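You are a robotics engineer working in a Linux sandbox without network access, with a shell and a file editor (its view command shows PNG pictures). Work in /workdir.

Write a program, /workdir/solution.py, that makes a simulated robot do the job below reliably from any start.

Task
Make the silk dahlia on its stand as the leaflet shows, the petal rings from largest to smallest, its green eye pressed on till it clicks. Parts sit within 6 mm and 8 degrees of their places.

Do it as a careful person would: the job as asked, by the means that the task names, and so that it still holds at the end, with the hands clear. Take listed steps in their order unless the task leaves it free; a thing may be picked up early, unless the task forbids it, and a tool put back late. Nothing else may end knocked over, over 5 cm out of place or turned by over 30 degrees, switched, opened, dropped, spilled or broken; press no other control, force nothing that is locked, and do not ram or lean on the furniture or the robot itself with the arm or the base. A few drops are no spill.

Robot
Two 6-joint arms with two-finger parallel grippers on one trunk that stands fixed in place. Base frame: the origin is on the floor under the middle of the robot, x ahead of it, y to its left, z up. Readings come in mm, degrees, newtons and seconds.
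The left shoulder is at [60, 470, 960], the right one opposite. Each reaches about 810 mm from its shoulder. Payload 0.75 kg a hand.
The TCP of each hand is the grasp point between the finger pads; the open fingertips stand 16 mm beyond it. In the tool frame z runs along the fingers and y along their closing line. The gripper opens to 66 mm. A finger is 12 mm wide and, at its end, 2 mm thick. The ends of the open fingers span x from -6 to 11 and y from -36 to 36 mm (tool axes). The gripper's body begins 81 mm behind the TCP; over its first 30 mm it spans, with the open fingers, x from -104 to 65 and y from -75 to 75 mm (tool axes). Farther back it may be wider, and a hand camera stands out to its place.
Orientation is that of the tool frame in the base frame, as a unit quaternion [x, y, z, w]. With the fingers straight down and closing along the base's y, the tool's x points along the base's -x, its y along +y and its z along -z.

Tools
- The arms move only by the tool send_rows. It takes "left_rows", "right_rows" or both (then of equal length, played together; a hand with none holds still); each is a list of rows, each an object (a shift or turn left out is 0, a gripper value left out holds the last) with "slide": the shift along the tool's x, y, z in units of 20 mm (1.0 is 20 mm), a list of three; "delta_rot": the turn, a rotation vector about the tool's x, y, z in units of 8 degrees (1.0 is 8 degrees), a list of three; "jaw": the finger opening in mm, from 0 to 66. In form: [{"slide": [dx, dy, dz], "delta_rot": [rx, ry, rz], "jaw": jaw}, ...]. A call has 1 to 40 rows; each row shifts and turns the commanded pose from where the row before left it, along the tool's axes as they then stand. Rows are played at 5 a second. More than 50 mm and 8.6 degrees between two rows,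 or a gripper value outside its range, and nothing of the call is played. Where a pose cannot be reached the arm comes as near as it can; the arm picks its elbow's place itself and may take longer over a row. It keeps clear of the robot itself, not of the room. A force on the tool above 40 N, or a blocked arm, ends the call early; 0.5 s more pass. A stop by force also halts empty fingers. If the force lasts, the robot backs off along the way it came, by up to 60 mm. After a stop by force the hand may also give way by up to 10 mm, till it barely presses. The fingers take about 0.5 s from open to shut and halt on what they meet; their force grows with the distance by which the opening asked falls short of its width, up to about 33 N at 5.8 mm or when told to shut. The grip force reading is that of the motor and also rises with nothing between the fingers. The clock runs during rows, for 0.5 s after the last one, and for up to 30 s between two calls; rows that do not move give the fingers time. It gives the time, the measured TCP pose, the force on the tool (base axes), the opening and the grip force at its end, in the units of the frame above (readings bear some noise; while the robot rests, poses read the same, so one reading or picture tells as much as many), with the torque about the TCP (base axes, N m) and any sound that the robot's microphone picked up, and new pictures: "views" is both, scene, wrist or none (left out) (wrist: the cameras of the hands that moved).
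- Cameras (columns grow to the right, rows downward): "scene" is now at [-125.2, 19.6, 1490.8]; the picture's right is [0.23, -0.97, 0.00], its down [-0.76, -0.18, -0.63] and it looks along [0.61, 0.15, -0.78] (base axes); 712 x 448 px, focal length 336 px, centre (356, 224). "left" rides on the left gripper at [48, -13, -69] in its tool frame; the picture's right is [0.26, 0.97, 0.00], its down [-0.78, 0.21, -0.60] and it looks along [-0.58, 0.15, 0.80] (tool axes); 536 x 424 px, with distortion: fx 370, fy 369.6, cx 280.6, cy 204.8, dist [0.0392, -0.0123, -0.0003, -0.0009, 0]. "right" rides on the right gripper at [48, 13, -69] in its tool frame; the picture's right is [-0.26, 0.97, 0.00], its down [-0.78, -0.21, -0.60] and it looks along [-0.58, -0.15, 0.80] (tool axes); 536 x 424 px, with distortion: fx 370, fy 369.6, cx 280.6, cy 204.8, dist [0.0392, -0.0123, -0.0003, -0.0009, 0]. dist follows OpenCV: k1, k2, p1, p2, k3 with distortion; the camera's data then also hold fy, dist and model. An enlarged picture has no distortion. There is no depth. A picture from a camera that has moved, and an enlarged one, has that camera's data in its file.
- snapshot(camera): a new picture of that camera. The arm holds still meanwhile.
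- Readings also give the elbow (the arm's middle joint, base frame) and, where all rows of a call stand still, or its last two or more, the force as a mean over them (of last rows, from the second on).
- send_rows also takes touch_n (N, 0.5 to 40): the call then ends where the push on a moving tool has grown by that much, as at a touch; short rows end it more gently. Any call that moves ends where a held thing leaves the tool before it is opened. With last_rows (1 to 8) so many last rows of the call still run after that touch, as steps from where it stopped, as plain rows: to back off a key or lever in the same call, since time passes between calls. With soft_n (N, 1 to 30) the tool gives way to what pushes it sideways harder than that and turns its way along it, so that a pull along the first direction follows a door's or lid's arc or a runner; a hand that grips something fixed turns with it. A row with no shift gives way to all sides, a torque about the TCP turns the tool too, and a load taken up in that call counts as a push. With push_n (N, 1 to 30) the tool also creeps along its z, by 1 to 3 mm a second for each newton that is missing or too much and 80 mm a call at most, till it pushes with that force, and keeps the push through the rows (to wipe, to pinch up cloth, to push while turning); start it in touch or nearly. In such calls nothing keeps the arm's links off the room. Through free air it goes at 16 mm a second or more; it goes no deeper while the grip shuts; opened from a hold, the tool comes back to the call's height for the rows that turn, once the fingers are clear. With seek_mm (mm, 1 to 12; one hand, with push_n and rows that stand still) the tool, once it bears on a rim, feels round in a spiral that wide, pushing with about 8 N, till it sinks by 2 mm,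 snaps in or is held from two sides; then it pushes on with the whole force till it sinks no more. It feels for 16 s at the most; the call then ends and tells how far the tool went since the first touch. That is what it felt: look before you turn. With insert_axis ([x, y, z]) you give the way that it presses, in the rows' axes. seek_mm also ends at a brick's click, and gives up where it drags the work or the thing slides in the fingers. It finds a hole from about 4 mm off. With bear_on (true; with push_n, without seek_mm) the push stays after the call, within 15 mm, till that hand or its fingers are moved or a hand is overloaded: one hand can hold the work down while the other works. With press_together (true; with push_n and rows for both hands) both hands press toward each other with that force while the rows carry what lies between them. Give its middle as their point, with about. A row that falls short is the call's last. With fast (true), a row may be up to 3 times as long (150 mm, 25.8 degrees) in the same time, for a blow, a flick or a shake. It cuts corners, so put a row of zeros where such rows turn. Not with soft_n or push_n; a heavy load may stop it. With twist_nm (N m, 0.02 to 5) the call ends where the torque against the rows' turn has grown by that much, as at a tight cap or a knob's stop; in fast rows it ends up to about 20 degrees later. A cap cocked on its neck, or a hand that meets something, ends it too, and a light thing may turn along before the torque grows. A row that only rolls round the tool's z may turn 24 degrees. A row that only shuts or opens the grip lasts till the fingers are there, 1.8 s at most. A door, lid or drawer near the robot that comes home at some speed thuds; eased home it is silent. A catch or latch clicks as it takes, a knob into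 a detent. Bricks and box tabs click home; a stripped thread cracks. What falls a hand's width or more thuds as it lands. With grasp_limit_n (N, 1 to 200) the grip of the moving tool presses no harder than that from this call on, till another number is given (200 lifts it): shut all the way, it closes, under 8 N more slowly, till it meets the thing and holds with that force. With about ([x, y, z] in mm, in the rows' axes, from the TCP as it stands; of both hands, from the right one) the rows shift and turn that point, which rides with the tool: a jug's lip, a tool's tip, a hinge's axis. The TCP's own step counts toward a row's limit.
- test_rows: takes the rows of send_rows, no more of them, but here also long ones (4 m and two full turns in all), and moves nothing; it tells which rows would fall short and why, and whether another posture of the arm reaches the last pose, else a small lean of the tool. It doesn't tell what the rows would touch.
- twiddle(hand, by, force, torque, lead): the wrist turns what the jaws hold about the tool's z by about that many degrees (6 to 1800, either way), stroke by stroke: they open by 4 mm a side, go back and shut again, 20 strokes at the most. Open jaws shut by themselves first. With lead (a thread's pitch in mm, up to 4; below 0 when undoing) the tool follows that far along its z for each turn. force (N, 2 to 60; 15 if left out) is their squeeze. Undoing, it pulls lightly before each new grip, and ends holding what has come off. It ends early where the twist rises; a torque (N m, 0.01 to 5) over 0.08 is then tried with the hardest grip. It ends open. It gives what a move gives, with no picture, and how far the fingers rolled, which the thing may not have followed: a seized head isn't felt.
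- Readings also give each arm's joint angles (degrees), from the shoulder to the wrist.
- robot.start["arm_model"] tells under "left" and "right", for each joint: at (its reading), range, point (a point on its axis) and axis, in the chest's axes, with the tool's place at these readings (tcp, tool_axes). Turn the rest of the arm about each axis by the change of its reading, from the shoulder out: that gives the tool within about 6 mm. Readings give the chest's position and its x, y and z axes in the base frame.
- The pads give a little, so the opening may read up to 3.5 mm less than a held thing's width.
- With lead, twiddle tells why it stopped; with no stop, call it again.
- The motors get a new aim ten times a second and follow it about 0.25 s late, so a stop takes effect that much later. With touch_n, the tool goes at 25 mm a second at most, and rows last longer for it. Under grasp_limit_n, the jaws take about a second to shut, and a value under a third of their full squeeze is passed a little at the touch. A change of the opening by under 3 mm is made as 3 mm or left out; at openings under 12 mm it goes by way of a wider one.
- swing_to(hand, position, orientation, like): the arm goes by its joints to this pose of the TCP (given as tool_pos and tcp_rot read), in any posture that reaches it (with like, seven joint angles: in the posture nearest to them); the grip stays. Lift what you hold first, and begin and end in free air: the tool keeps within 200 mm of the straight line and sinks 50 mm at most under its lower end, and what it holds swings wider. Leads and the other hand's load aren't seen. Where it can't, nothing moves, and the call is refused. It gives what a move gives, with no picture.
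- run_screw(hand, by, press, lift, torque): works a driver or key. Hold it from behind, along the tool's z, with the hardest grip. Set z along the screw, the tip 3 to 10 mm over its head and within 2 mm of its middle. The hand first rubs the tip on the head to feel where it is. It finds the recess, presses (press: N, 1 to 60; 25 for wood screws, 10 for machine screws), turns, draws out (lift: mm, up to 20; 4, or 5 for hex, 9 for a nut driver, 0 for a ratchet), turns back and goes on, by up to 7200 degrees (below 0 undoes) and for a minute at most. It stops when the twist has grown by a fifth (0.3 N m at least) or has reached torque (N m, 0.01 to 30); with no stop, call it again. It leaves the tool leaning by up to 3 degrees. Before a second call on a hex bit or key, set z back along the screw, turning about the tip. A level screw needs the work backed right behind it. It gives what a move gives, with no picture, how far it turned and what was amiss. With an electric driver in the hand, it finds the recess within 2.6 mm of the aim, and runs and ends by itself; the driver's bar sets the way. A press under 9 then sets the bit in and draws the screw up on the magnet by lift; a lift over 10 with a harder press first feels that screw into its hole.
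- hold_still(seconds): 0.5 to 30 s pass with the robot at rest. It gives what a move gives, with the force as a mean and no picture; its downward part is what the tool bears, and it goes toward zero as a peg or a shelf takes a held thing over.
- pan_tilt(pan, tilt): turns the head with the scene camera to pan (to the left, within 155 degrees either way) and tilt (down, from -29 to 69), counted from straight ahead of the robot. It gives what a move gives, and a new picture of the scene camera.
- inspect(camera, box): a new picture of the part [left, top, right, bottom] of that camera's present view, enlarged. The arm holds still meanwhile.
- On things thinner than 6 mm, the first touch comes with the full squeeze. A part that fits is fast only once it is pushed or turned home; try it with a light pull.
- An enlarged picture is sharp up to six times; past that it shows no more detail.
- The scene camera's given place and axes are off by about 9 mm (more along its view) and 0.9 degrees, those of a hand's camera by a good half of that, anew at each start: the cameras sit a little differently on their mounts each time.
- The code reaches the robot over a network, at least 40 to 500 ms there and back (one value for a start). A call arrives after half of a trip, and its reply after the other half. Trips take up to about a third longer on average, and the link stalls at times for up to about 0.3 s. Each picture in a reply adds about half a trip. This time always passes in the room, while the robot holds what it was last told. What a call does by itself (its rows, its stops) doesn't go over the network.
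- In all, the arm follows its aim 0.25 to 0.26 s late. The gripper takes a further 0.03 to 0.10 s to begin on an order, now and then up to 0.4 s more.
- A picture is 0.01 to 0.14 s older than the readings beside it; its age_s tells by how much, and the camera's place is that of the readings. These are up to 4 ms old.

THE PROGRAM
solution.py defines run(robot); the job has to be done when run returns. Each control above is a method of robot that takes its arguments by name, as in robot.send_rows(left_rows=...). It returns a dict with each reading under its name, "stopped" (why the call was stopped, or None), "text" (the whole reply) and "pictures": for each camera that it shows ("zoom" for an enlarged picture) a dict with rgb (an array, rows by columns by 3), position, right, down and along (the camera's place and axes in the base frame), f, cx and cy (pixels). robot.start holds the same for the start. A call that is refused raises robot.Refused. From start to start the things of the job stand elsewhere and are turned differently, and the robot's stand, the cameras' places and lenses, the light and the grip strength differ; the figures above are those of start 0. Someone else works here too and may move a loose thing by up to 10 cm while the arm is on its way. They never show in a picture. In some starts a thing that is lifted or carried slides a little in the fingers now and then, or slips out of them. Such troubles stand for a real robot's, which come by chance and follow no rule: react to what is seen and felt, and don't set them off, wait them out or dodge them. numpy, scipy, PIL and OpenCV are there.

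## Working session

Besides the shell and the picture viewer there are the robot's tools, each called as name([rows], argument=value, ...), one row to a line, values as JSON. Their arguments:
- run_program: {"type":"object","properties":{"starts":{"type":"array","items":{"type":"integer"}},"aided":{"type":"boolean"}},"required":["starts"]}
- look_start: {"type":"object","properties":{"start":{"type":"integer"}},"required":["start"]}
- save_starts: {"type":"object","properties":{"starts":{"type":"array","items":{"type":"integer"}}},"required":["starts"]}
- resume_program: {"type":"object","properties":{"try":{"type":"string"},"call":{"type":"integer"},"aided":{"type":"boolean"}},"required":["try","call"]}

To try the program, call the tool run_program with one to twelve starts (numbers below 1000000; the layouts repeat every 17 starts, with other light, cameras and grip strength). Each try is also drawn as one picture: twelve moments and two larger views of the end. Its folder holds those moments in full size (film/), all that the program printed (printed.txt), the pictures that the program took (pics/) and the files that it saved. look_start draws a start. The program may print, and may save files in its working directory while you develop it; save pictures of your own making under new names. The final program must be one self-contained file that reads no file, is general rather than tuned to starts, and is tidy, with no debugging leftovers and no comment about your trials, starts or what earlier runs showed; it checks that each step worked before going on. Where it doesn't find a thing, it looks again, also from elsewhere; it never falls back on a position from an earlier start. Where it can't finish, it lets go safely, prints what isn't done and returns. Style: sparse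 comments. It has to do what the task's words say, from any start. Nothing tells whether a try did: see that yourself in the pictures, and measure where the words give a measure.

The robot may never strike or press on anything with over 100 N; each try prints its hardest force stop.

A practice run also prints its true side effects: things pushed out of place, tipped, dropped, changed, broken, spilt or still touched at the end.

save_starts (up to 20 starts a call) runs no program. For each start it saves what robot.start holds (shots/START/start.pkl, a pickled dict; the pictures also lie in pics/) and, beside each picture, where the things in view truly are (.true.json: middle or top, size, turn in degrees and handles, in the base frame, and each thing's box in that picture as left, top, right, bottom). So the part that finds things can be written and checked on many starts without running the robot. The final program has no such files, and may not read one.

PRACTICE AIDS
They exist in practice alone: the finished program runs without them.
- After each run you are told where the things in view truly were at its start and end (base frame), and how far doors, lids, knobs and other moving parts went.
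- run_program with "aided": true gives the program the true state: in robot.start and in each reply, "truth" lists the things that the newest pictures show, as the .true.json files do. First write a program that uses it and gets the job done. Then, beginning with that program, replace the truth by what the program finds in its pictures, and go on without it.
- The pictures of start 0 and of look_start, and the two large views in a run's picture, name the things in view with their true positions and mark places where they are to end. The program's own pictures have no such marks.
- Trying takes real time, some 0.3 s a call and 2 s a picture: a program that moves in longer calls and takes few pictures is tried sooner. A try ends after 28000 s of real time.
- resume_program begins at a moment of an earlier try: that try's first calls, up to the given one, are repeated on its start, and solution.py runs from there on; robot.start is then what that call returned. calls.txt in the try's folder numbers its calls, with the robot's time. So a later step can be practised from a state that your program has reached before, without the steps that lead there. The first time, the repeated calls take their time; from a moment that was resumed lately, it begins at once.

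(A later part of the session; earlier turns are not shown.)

run_program(starts=[85,87,89,92,95], aided=true)

```text
start 85: the program ran to its end; ended at 1232 s after 553 calls; force stops 0; side effects: none; picture: runs/047_start85/film.png
truly, at the start (base frame, mm): flower stand middle [484.0, -75.0, 760.0], turned 155.0 degrees; dahlia stem middle [652.0, -358.0, 837.0], turned -90.0 degrees; dahlia leaf collar middle [613.0, -240.0, 757.0], turned -90.0 degrees; dahlia leaf collar middle [710.0, -249.0, 757.0], turned 178.0 degrees; dahlia calyx middle [520.0, -244.0, 754.0], turned -176.0 degrees; petal ring middle [636.0, 403.0, 751.0], turned 94.0 degrees; petal ring middle [502.0, 157.0, 757.0], turned 125.0 degrees; petal ring middle [457.0, 392.0, 760.0], turned 159.0 degrees; petal ring middle [661.0, 165.0, 761.0], turned 29.0 degrees; petal ring middle [436.0, -332.0, 762.0], turned -141.0 degrees; petal ring middle [714.0, -317.0, 760.0], turned 15.0 degrees; stamen crown middle [552.0, -406.0, 752.0], turned 108.0 degrees; flower eye middle [502.0, -316.0, 755.0], turned -178.0 degrees; dahlia trimmings board middle [565.0, -280.0, 757.0], turned -90.0 degrees; dahlia parts board middle [567.0, 278.0, 747.0], turned -93.0 degrees
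truly, at the end (base frame, mm): flower stand middle [484.0, -75.0, 760.0], turned 155.0 degrees; dahlia stem middle [424.0, -57.0, 745.0], turned 9.0 degrees; dahlia leaf collar middle [613.0, -240.0, 757.0], turned -90.0 degrees; dahlia leaf collar middle [710.0, -249.0, 757.0], turned 178.0 degrees; dahlia calyx middle [520.0, -244.0, 754.0], turned -176.0 degrees; petal ring middle [636.0, 403.0, 751.0], turned 94.0 degrees; petal ring middle [502.0, 157.0, 757.0], turned 125.0 degrees; petal ring middle [457.0, 392.0, 760.0], turned 159.0 degrees; petal ring middle [661.0, 165.0, 761.0], turned 29.0 degrees; petal ring middle [435.0, -336.0, 762.0], turned -140.0 degrees; petal ring middle [714.0, -317.0, 760.0], turned 15.0 degrees; stamen crown middle [529.0, -473.0, 747.0], turned 73.0 degrees; flower eye middle [502.0, -316.0, 755.0], turned -178.0 degrees

start 87: the program ran to its end; ended at 1005 s after 552 calls; force stops 0; side effects: none; picture: runs/047_start87/film.png
truly, at the start (base frame, mm): flower stand middle [486.0, 19.0, 760.0], turned 12.0 degrees; dahlia stem middle [557.0, -357.0, 837.0], turned -85.0 degrees; dahlia leaf collar middle [531.0, -148.0, 751.0], turned -73.0 degrees; dahlia leaf collar middle [600.0, -186.0, 757.0], turned -76.0 degrees; dahlia calyx middle [531.0, -261.0, 754.0], turned -49.0 degrees; petal ring middle [546.0, 415.0, 754.0], turned 118.0 degrees; petal ring middle [350.0, 174.0, 756.0], turned -91.0 degrees; petal ring middle [315.0, 353.0, 758.0], turned -79.0 degrees; petal ring middle [541.0, 198.0, 761.0], turned -84.0 degrees; petal ring middle [321.0, -212.0, 762.0], turned -65.0 degrees; petal ring middle [379.0, -329.0, 760.0], turned -65.0 degrees; stamen crown middle [391.0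, -391.0, 755.0], turned 117.0 degrees; flower eye middle [536.0, -320.0, 755.0], turned 82.0 degrees; dahlia trimmings board middle [464.0, -287.0, 757.0], turned -85.0 degrees; dahlia parts board middle [471.0, 299.0, 747.0], turned -91.0 degrees; dahlia leaflet middle [757.0, 7.0, 873.0], turned -92.0 degrees
truly, at the end (base frame, mm): flower stand middle [495.0, 111.0, 760.0], turned 11.0 degrees; dahlia stem middle [577.0, 107.0, 745.0], turned -51.0 degrees; dahlia leaf collar middle [531.0, -148.0, 751.0], turned -73.0 degrees; dahlia leaf collar middle [600.0, -186.0, 757.0], turned -76.0 degrees; dahlia calyx middle [531.0, -261.0, 754.0], turned -49.0 degrees; petal ring middle [546.0, 415.0, 754.0], turned 118.0 degrees; petal ring middle [350.0, 174.0, 756.0], turned -91.0 degrees; petal ring middle [315.0, 353.0, 758.0], turned -79.0 degrees; petal ring middle [541.0, 198.0, 761.0], turned -84.0 degrees; petal ring middle [321.0, -212.0, 762.0], turned -65.0 degrees; petal ring middle [377.0, -342.0, 760.0], turned -64.0 degrees; stamen crown middle [353.0, -102.0, 747.0], turned 67.0 degrees; flower eye middle [536.0, -320.0, 755.0], turned 82.0 degrees; dahlia parts board middle [471.0, 299.0, 747.0], turned -91.0 degrees; dahlia trimmings board middle [464.0, -287.0, 757.0], turned -85.0 degrees

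start 89: the program ran to its end; ended at 1051 s after 562 calls; force stops 0; side effects: none; picture: runs/047_start89/film.png
truly, at the start (base frame, mm): flower stand middle [424.0, 57.0, 760.0], turned -79.0 degrees; dahlia stem middle [552.0, -358.0, 837.0], turned -90.0 degrees; dahlia leaf collar middle [331.0, -198.0, 757.0], turned -51.0 degrees; dahlia leaf collar middle [630.0, -363.0, 750.0], turned 121.0 degrees; dahlia calyx middle [499.0, -215.0, 754.0], turned -71.0 degrees; petal ring middle [497.0, 380.0, 754.0], turned -93.0 degrees; petal ring middle [308.0, 212.0, 758.0], turned 86.0 degrees; petal ring middle [322.0, 419.0, 760.0], turned -175.0 degrees; petal ring middle [446.0, 227.0, 761.0], turned 35.0 degrees; petal ring middle [592.0, -167.0, 762.0], turned -107.0 degrees; petal ring middle [377.0, -298.0, 760.0], turned -77.0 degrees; stamen crown middle [534.0, -398.0, 755.0], turned -158.0 degrees; flower eye middle [480.0, -369.0, 755.0], turned 17.0 degrees; dahlia trimmings board middle [465.0, -280.0, 757.0], turned -90.0 degrees; dahlia parts board middle [446.0, 306.0, 747.0], turned -93.0 degrees
truly, at the end (base frame, mm): flower stand middle [424.0, 57.0, 760.0], turned -79.0 degrees; dahlia stem middle [376.0, 2.0, 773.0], turned -53.0 degrees; dahlia leaf collar middle [337.0, -269.0, 750.0], turned -77.0 degrees; dahlia leaf collar middle [731.0, -316.0, 749.0], turned 111.0 degrees; dahlia calyx middle [527.0, -222.0, 754.0], turned -55.0 degrees; petal ring middle [497.0, 380.0, 754.0], turned -93.0 degrees; petal ring middle [308.0, 212.0, 758.0], turned 86.0 degrees; petal ring middle [322.0, 419.0, 760.0], turned -175.0 degrees; petal ring middle [446.0, 227.0, 761.0], turned 35.0 degrees; petal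 ring middle [604.0, -149.0, 762.0], turned -87.0 degrees; petal ring middle [434.0, -333.0, 760.0], turned -68.0 degrees; stamen crown middle [520.0, -478.0, 747.0], turned 71.0 degrees; dahlia parts board middle [446.0, 306.0, 747.0], turned -93.0 degrees

start 92: the program ran to its end; ended at 995 s after 436 calls; force stops 0; side effects: none; picture: runs/047_start92/film.png
truly, at the start (base frame, mm): flower stand middle [414.0, 54.0, 760.0], turned -13.0 degrees; dahlia stem middle [602.0, -308.0, 837.0], turned -90.0 degrees; dahlia leaf collar middle [569.0, -196.0, 757.0], turned 77.0 degrees; dahlia leaf collar middle [630.0, -190.0, 757.0], turned -90.0 degrees; dahlia calyx middle [495.0, -150.0, 754.0], turned -90.0 degrees; petal ring middle [661.0, 471.0, 754.0], turned -36.0 degrees; petal ring middle [476.0, 274.0, 758.0], turned 125.0 degrees; petal ring middle [484.0, 468.0, 760.0], turned -73.0 degrees; petal ring middle [360.0, 418.0, 754.0], turned -19.0 degrees; petal ring middle [385.0, -97.0, 755.0], turned 111.0 degrees; petal ring middle [411.0, -363.0, 753.0], turned 60.0 degrees; stamen crown middle [459.0, -254.0, 755.0], turned -123.0 degrees; flower eye middle [641.0, -313.0, 755.0], turned 131.0 degrees; dahlia trimmings board middle [515.0, -230.0, 757.0], turned -90.0 degrees; dahlia parts board middle [531.0, 381.0, 747.0], turned -90.0 degrees
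truly, at the end (base frame, mm): flower stand middle [414.0, 54.0, 760.0], turned -13.0 degrees; dahlia stem middle [352.0, -1.0, 745.0], turned -125.0 degrees; dahlia leaf collar middle [569.0, -196.0, 757.0], turned 77.0 degrees; dahlia leaf collar middle [630.0, -190.0, 757.0], turned -90.0 degrees; dahlia calyx middle [495.0, -150.0, 754.0], turned -90.0 degrees; petal ring middle [661.0, 471.0, 754.0], turned -36.0 degrees; petal ring middle [476.0, 274.0, 758.0], turned 125.0 degrees; petal ring middle [484.0, 468.0, 760.0], turned -73.0 degrees; petal ring middle [360.0, 418.0, 754.0], turned -19.0 degrees; petal ring middle [385.0, -97.0, 755.0], turned 111.0 degrees; petal ring middle [411.0, -363.0, 753.0], turned 60.0 degrees; stamen crown middle [521.0, -452.0, 747.0], turned -72.0 degrees; dahlia parts board middle [531.0, 381.0, 747.0], turned -90.0 degrees

start 95: the program ran to its end; ended at 962 s after 491 calls; force stops 0; side effects: none; picture: runs/047_start95/film.png
truly, at the start (base frame, mm): flower stand middle [467.0, 85.0, 760.0], turned 151.0 degrees; dahlia stem middle [555.0, -283.0, 837.0], turned -96.0 degrees; dahlia leaf collar middle [529.0, -161.0, 757.0], turned -96.0 degrees; dahlia leaf collar middle [595.0, -168.0, 757.0], turned -96.0 degrees; dahlia calyx middle [323.0, -116.0, 750.0], turned 93.0 degrees; petal ring middle [558.0, 495.0, 754.0], turned -89.0 degrees; petal ring middle [348.0, 314.0, 758.0], turned 106.0 degrees; petal ring middle [340.0, 507.0, 760.0], turned -24.0 degrees; petal ring middle [481.0, 334.0, 761.0], turned 122.0 degrees; petal ring middle [333.0, -201.0, 762.0], turned 72.0 degrees; petal ring middle [393.0, -319.0, 754.0], turned -158.0 degrees; stamen crown middle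 [459.0, -306.0, 755.0], turned 175.0 degrees; flower eye middle [589.0, -255.0, 755.0], turned 40.0 degrees; dahlia trimmings board middle [477.0, -196.0, 757.0], turned -96.0 degrees; dahlia parts board middle [434.0, 401.0, 747.0], turned -87.0 degrees
truly, at the end (base frame, mm): flower stand middle [467.0, 85.0, 760.0], turned 151.0 degrees; dahlia stem middle [358.0, 32.0, 745.0], turned -120.0 degrees; dahlia leaf collar middle [529.0, -161.0, 757.0], turned -96.0 degrees; dahlia leaf collar middle [595.0, -168.0, 757.0], turned -96.0 degrees; dahlia calyx middle [323.0, -116.0, 749.0], turned 93.0 degrees; petal ring middle [558.0, 495.0, 754.0], turned -89.0 degrees; petal ring middle [348.0, 314.0, 758.0], turned 106.0 degrees; petal ring middle [340.0, 507.0, 760.0], turned -24.0 degrees; petal ring middle [481.0, 334.0, 761.0], turned 122.0 degrees; petal ring middle [333.0, -201.0, 762.0], turned 72.0 degrees; petal ring middle [393.0, -319.0, 754.0], turned -158.0 degrees; stamen crown middle [527.0, -497.0, 747.0], turned -143.0 degrees; dahlia parts board middle [434.0, 401.0, 747.0], turned -87.0 degrees
```

```bash
cd /workdir; for s in 85 87 89; do echo "#### $s"; sed -n '/TEST drop/,$p' runs/047_start$s/notes.txt | grep -v -E "leaflet|SURVEY (first|second|48|[0-9]+ mm|cal)|sight|covered|view|search" | cut -c1-140 | head -48; done
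```

```text
#### 85
  [165] TEST drop stem
  [167] TROUBLE the stem is not in the fingers
  [190] outline 3 [410.96  30.1  741.12] [-0.14  0.99 -0.04] off 0.96
  [190] TROUBLE the stem is not where it was seen
  [214] outline 3 [411.29  29.46 741.47] [-0.14  0.99 -0.04] off 0.73
  [224] lying stem 3.5241001659861695 [ 0.6  3.2 11.3] lean 76.0
  [226] TROUBLE the stem is not in the fingers
  [249] outline 3 [410.72  29.65 741.25] [-0.14  0.99 -0.03] off 4.26
  [249] TROUBLE the stem is not where it was seen
  [272] outline 3 [411.14  30.09 741.22] [-0.14  0.99 -0.04] off 0.94
  [272] TROUBLE the stem is not where it was seen
  [296] outline 3 [411.12  29.77 741.24] [-0.14  0.99 -0.04] off 0.82
  [296] TROUBLE the stem is not where it was seen
  [320] outline 3 [411.23  29.58 741.16] [-0.14  0.99 -0.04] off 0.85
  [320] TROUBLE the stem is not where it was seen
  [344] outline 3 [410.27  31.78 741.67] [-0.13  0.99 -0.04] off 4.01
  [344] TROUBLE the stem is not where it was seen
  [344] TEST stem failed the stem is not where it was seen
== try_pick ['stamen crown']
  [351] outline 3 [ 549.51 -409.3   756.24] [-0.   -0.63  0.78] off 0.19
  [366] at [-0.19  0.69  1.34] up -1.1 [-5.1 -1.3  1.6] tilt 39 lean 39
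  [368] in hand [ 1.19 -0.06 16.36] moved 0.3 turned 0.4 lean 40.6 side 0.5 seen 41.0 1.1 mark 0.82 27.8
  [370] in hand [ 1.18 -0.05 16.34] moved 0.0 turned 0.7 lean 40.1 side 1.0 seen 40.2 1.4 mark 0.75 27.8
  [370] TEST picked (array([ 1.18, -0.05, 16.34]), array([ 0.64,  0.02, -0.76]))
  [370] TEST tumble 88.13135141180439
== try_pick ['stamen crown']
  [391] outline 3 [ 518.   -499.15  756.93] [ 0.19  0.98 -0.01] off 0.20
  [401] turn crown [0.96 0.33 0.13] lean 51
  [403] set down stamen crown [ 475.5  -449.5   746.44] tilt 15
  [421] outline 3 [ 476.36 -447.65  751.53] [-0.    0.02  1.  ] off 0.19
  [436] at [ 0.76 -0.42  0.17] up 0.4 [-4.7  0.6  0.3] tilt 0 lean 39
  [438] in hand [ 0.51  0.02 18.61] moved 0.5 turned 0.1 lean 39.0 side 0.0 seen 39.0 -0.1 mark 0.72 27.8
  [440] in hand [ 0.57  0.05 18.49] moved 0.1 turned 0.0 lean 39.0 side 0.0 seen 39.2 0.4 mark 0.80 27.8
  [440] TEST picked (array([ 0.57,  0.05, 18.49]), array([ 0.63,  0.  , -0.78]))
  [440] TEST tumble 118.97223230851321
== try_pick ['stamen crown']
  [460] outline 3 [ 612.81 -482.43  746.65] [ 0.02  0.01 -1.  ] off 0.30
  [472] turn crown [-0.15  0.16 -0.31] lean -138
  [474] set down stamen crown [ 525.5  -474.5   755.87] tilt 96
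  [490] outline 3 [ 522.26 -477.83  756.41] [-0.23 -0.97 -0.02] off 0.17
  [501] turn crown [ 0.21  1.   -0.18] lean 60
  [503] set down stamen crown [ 525.5 -474.5  747.4] tilt 24
  [520] outline 3 [ 528.94 -476.33  751.6 ] [0.01 0.01 1.  ] off 0.18
  [534] at [-0.02 -0.46 -0.38] up 0.3 [ 1.7 -0.6  2.5] tilt 0 lean 21
  [536] in hand [ 2.77  0.08 18.92] moved 1.5 turned 0.3 lean 21.5 side 0.0 seen 22.2 -0.2 mark 0.79 27.5
  [538] in hand [ 2.9   0.12 18.67] moved 0.3 turned 0.0 lean 21.5 side 0.0 seen 21.9 -0.0 mark 0.77 27.5
  [538] TEST picked (array([ 2.9 ,  0.12, 18.67]), array([ 0.37,  0.  , -0.93]))
  [539] set down stamen crown [ 525.5  -474.5   746.01] tilt 12
#### 87
  [174] TEST drop stem
  [176] TROUBLE the stem is not in the fingers
  [199] outline 3 [646.35 168.93 739.79] [ 0.79  0.62 -0.05] off 4.91
  [199] TROUBLE the stem is not where it was seen
  [222] outline 3 [643.08 167.76 742.07] [ 0.78  0.62 -0.01] off 4.73
  [222] TROUBLE the stem is not where it was seen
  [245] outline 3 [647.81 169.52 738.38] [ 0.78  0.61 -0.09] off 6.01
  [245] TROUBLE the stem is not where it was seen
  [268] outline 3 [645.79 169.06 739.72] [ 0.78  0.62 -0.06] off 6.14
  [268] TROUBLE the stem is not where it was seen
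  [291] outline 3 [642.58 167.43 742.25] [0.78 0.62 0.01] off 4.55
  [291] TROUBLE the stem is not where it was seen
  [314] outline 3 [645.29 168.76 740.39] [ 0.78  0.62 -0.03] off 5.02
  [314] TROUBLE the stem is not where it was seen
  [337] outline 3 [643.39 167.97 741.61] [ 0.78  0.62 -0.01] off 5.39
  [337] TROUBLE the stem is not where it was seen
  [337] TEST stem failed the stem is not where it was seen
== try_pick ['stamen crown']
  [344] outline 3 [ 389.82 -388.27  759.16] [-0.01  0.01  1.  ] off 0.15
  [358] at [-0.    0.01  0.05] up -0.0 [-4.3 -1.   2.3] tilt 0 lean 45
  [360] in hand [ 2.72  0.09 21.  ] moved 3.1 turned 1.1 lean 43.6 side -0.5 seen 42.8 -1.2 mark 0.88 27.6
  [362] in hand [ 2.75  0.09 20.98] moved 0.0 turned 0.5 lean 43.1 side -0.5 seen 42.8 -1.0 mark 0.78 27.6
  [362] TEST picked (array([ 2.75,  0.09, 20.98]), array([ 0.68, -0.01, -0.73]))
  [362] TEST tumble 87.07300897890535
  [376] SURVEY stem [569.57 108.83 748.  ] None
== try_pick ['stamen crown']
  [382] outline 3 [ 520.74 -498.53  756.46] [-0.18  0.98  0.01] off 0.12
  [395] turn crown [-1.04  0.23 -0.84] lean 51
  [397] set down stamen crown [350.5  -99.5  746.86] tilt 19
  [414] outline 3 [354.38 -99.11 750.64] [-0.01  0.01  1.  ] off 0.14
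  [428] at [0.06 0.52 0.59] up -0.4 [-2.  -4.8  2. ] tilt 0 lean 45
  [430] in hand [ 1.51  0.08 19.37] moved 2.0 turned 0.6 lean 45.4 side -0.5 seen 45.7 -0.9 mark 0.93 27.6
  [432] in hand [ 1.52  0.08 19.35] moved 0.0 turned 0.0 lean 45.4 side -0.5 seen 45.7 -0.8 mark 0.85 27.6
  [432] TEST picked (array([ 1.52,  0.08, 19.35]), array([ 0.71, -0.01, -0.7 ]))
  [432] TEST tumble 125.42196282380736
  [447] SURVEY stem None None
== try_pick ['stamen crown']
  [454] outline 3 [ 427.39 -141.62  745.7 ] [-0.01 -0.   -1.  ] off 0.19
  [465] turn crown [ 0.55  0.67 -0.26] lean -138
  [467] set down stamen crown [350.5  -99.5  756.27] tilt 99
  [484] outline 3 [354.94 -98.51 755.46] [ 0.5  -0.87 -0.01] off 0.19
  [496] turn crown [-0.13 -0.52 -1.43] lean 51
  [498] set down stamen crown [350.5  -99.5  746.88] tilt 19
  [515] outline 3 [ 352.   -100.01  750.65] [0.   0.01 1.  ] off 0.11
  [532] at [-0.45  1.09  0.44] up -0.6 [-1.8 -2.2  1.7] tilt 0 lean 45
  [534] in hand [ 2.04  0.33 20.14] moved 3.3 turned 2.2 lean 46.8 side -1.0 seen 47.0 -1.9 mark 0.85 27.6
  [536] in hand [ 2.19  0.3  20.03] moved 0.2 turned 0.5 lean 46.3 side -1.0 seen 46.3 -1.4 mark 0.82 27.6
  [536] TEST picked (array([ 2.19,  0.3 , 20.03]), array([ 0.72, -0.02, -0.69]))
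#### 89
  [186] TEST drop stem
  [188] TROUBLE the stem is not in the fingers
  [210] outline 3 [418.12  79.41 806.19] [0.44 0.82 0.36] off 3.82
  [210] TROUBLE the stem is not where it was seen
  [233] outline 3 [417.21  79.56 806.3 ] [0.44 0.82 0.36] off 3.76
  [233] TROUBLE the stem is not where it was seen
  [255] outline 3 [417.38  77.84 805.33] [0.44 0.82 0.37] off 4.23
  [255] TROUBLE the stem is not where it was seen
  [277] outline 3 [420.33  79.42 804.1 ] [0.45 0.82 0.35] off 3.37
  [277] TROUBLE the stem is not where it was seen
  [300] outline 3 [417.73  79.4  806.39] [0.44 0.82 0.36] off 3.54
  [300] TROUBLE the stem is not where it was seen
  [316] SURVEY stem [348.94 -47.49 748.  ] [384.56  -7.91 748.  ]
  [322] outline 3 [417.59  78.39 806.57] [0.44 0.82 0.36] off 0.96
  [322] TROUBLE the stem is not where it was seen
  [338] SURVEY stem [384.56  -7.91 748.  ] [348.94 -47.49 748.  ]
  [344] outline 3 [418.4   79.51 805.06] [0.45 0.82 0.35] off 3.88
  [344] TROUBLE the stem is not where it was seen
  [344] TEST stem failed the stem is not where it was seen
== try_pick ['stamen crown']
  [351] outline 3 [ 618.82 -396.39  752.79] [ 0.12 -0.44  0.89] off 0.26
  [365] at [-0.83  0.2   0.39] up -0.8 [0.6 0.2 2. ] tilt 28 lean 36
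  [367] in hand [ 1.59 -0.01 14.73] moved 2.2 turned 0.2 lean 35.4 side 0.0 seen 35.4 0.9 mark 0.77 27.7
  [369] in hand [ 1.85  0.04 14.32] moved 0.5 turned 0.5 lean 35.4 side -0.5 seen 35.3 -1.5 mark 0.76 27.7
  [369] TEST picked (array([ 1.85,  0.04, 14.32]), array([ 0.58, -0.01, -0.81]))
  [369] TEST tumble 83.42770191952495
  [382] SURVEY stem [348.94 -47.49 748.  ] [384.56  -7.91 748.  ]
== try_pick ['stamen crown']
  [388] outline 3 [ 532.12 -501.54  753.75] [ 0.17  0.98 -0.01] off 0.21
  [398] turn crown [ 0.04 -0.41 -0.45] lean 51
  [400] set down stamen crown [ 350.5  -149.5   746.42] tilt 15
  [418] outline 3 [ 351.18 -149.22  748.68] [0.   0.03 1.  ] off 0.39
  [432] at [ 0.05 -0.59  1.07] up -0.8 [-3.7 -2.6  1.7] tilt 0 lean 36
  [434] in hand [ 1.71  0.05 17.49] moved 0.6 turned 0.4 lean 36.3 side -0.5 seen 36.9 -0.8 mark 0.88 27.7
  [436] in hand [ 1.85  0.1  17.25] moved 0.3 turned 0.0 lean 36.3 side -0.5 seen 36.2 -0.1 mark 0.86 27.7
  [436] TEST picked (array([ 1.85,  0.1 , 17.25]), array([ 0.59, -0.01, -0.81]))
  [436] TEST tumble 116.31750835812583
  [448] SURVEY stem [384.56  -7.91 748.  ] [348.94 -47.49 748.  ]
== try_pick ['stamen crown']
  [454] outline 3 [ 652.77 -477.02  744.37] [-0.03  0.03 -1.  ] off 0.23
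  [465] turn crown [-0.53  0.69  0.65] lean 138
  [467] set down stamen crown [ 500.5  -474.5   755.93] tilt 96
  [484] outline 3 [ 498.73 -475.66  753.76] [-0.27 -0.96 -0.03] off 0.24
  [495] turn crown [-0.13 -0.23 -0.71] lean 57
  [497] set down stamen crown [ 525.5  -474.5   747.08] tilt 21
  [515] outline 3 [ 525.96 -476.11  749.25] [-0.01  0.    1.  ] off 0.21
  [535] at [-3.86 -0.61  4.96] up -6.2 [ 1.3 -0.6 -0.6] tilt 0 lean 27
  [542] at [ 0.53 -0.19  0.77] up -0.4 [-2.1  0.3  1. ] tilt 0 lean 27
```

```bash
cd /workdir && ls && wc -l src/*.py && cat build.sh
```

```text
__pycache__
build.sh
crowns.pkl
lib0.py
pics
runs
shots
sizes.pkl
solution.py
src
start0
surveys.pkl
tools
  308 src/a_motion.py
   89 src/b_plan.py
  130 src/c_view.py
  267 src/d_find.py
   55 src/dev.py
  155 src/e_hand.py
  194 src/f_table.py
  778 src/g_job.py
 1976 total
#!/bin/bash
# dev build: build.sh [run part]
cd /workdir; cat src/[a-y]_*.py "$@" src/dev.py > solution.py; python3 -m py_compile solution.py
```

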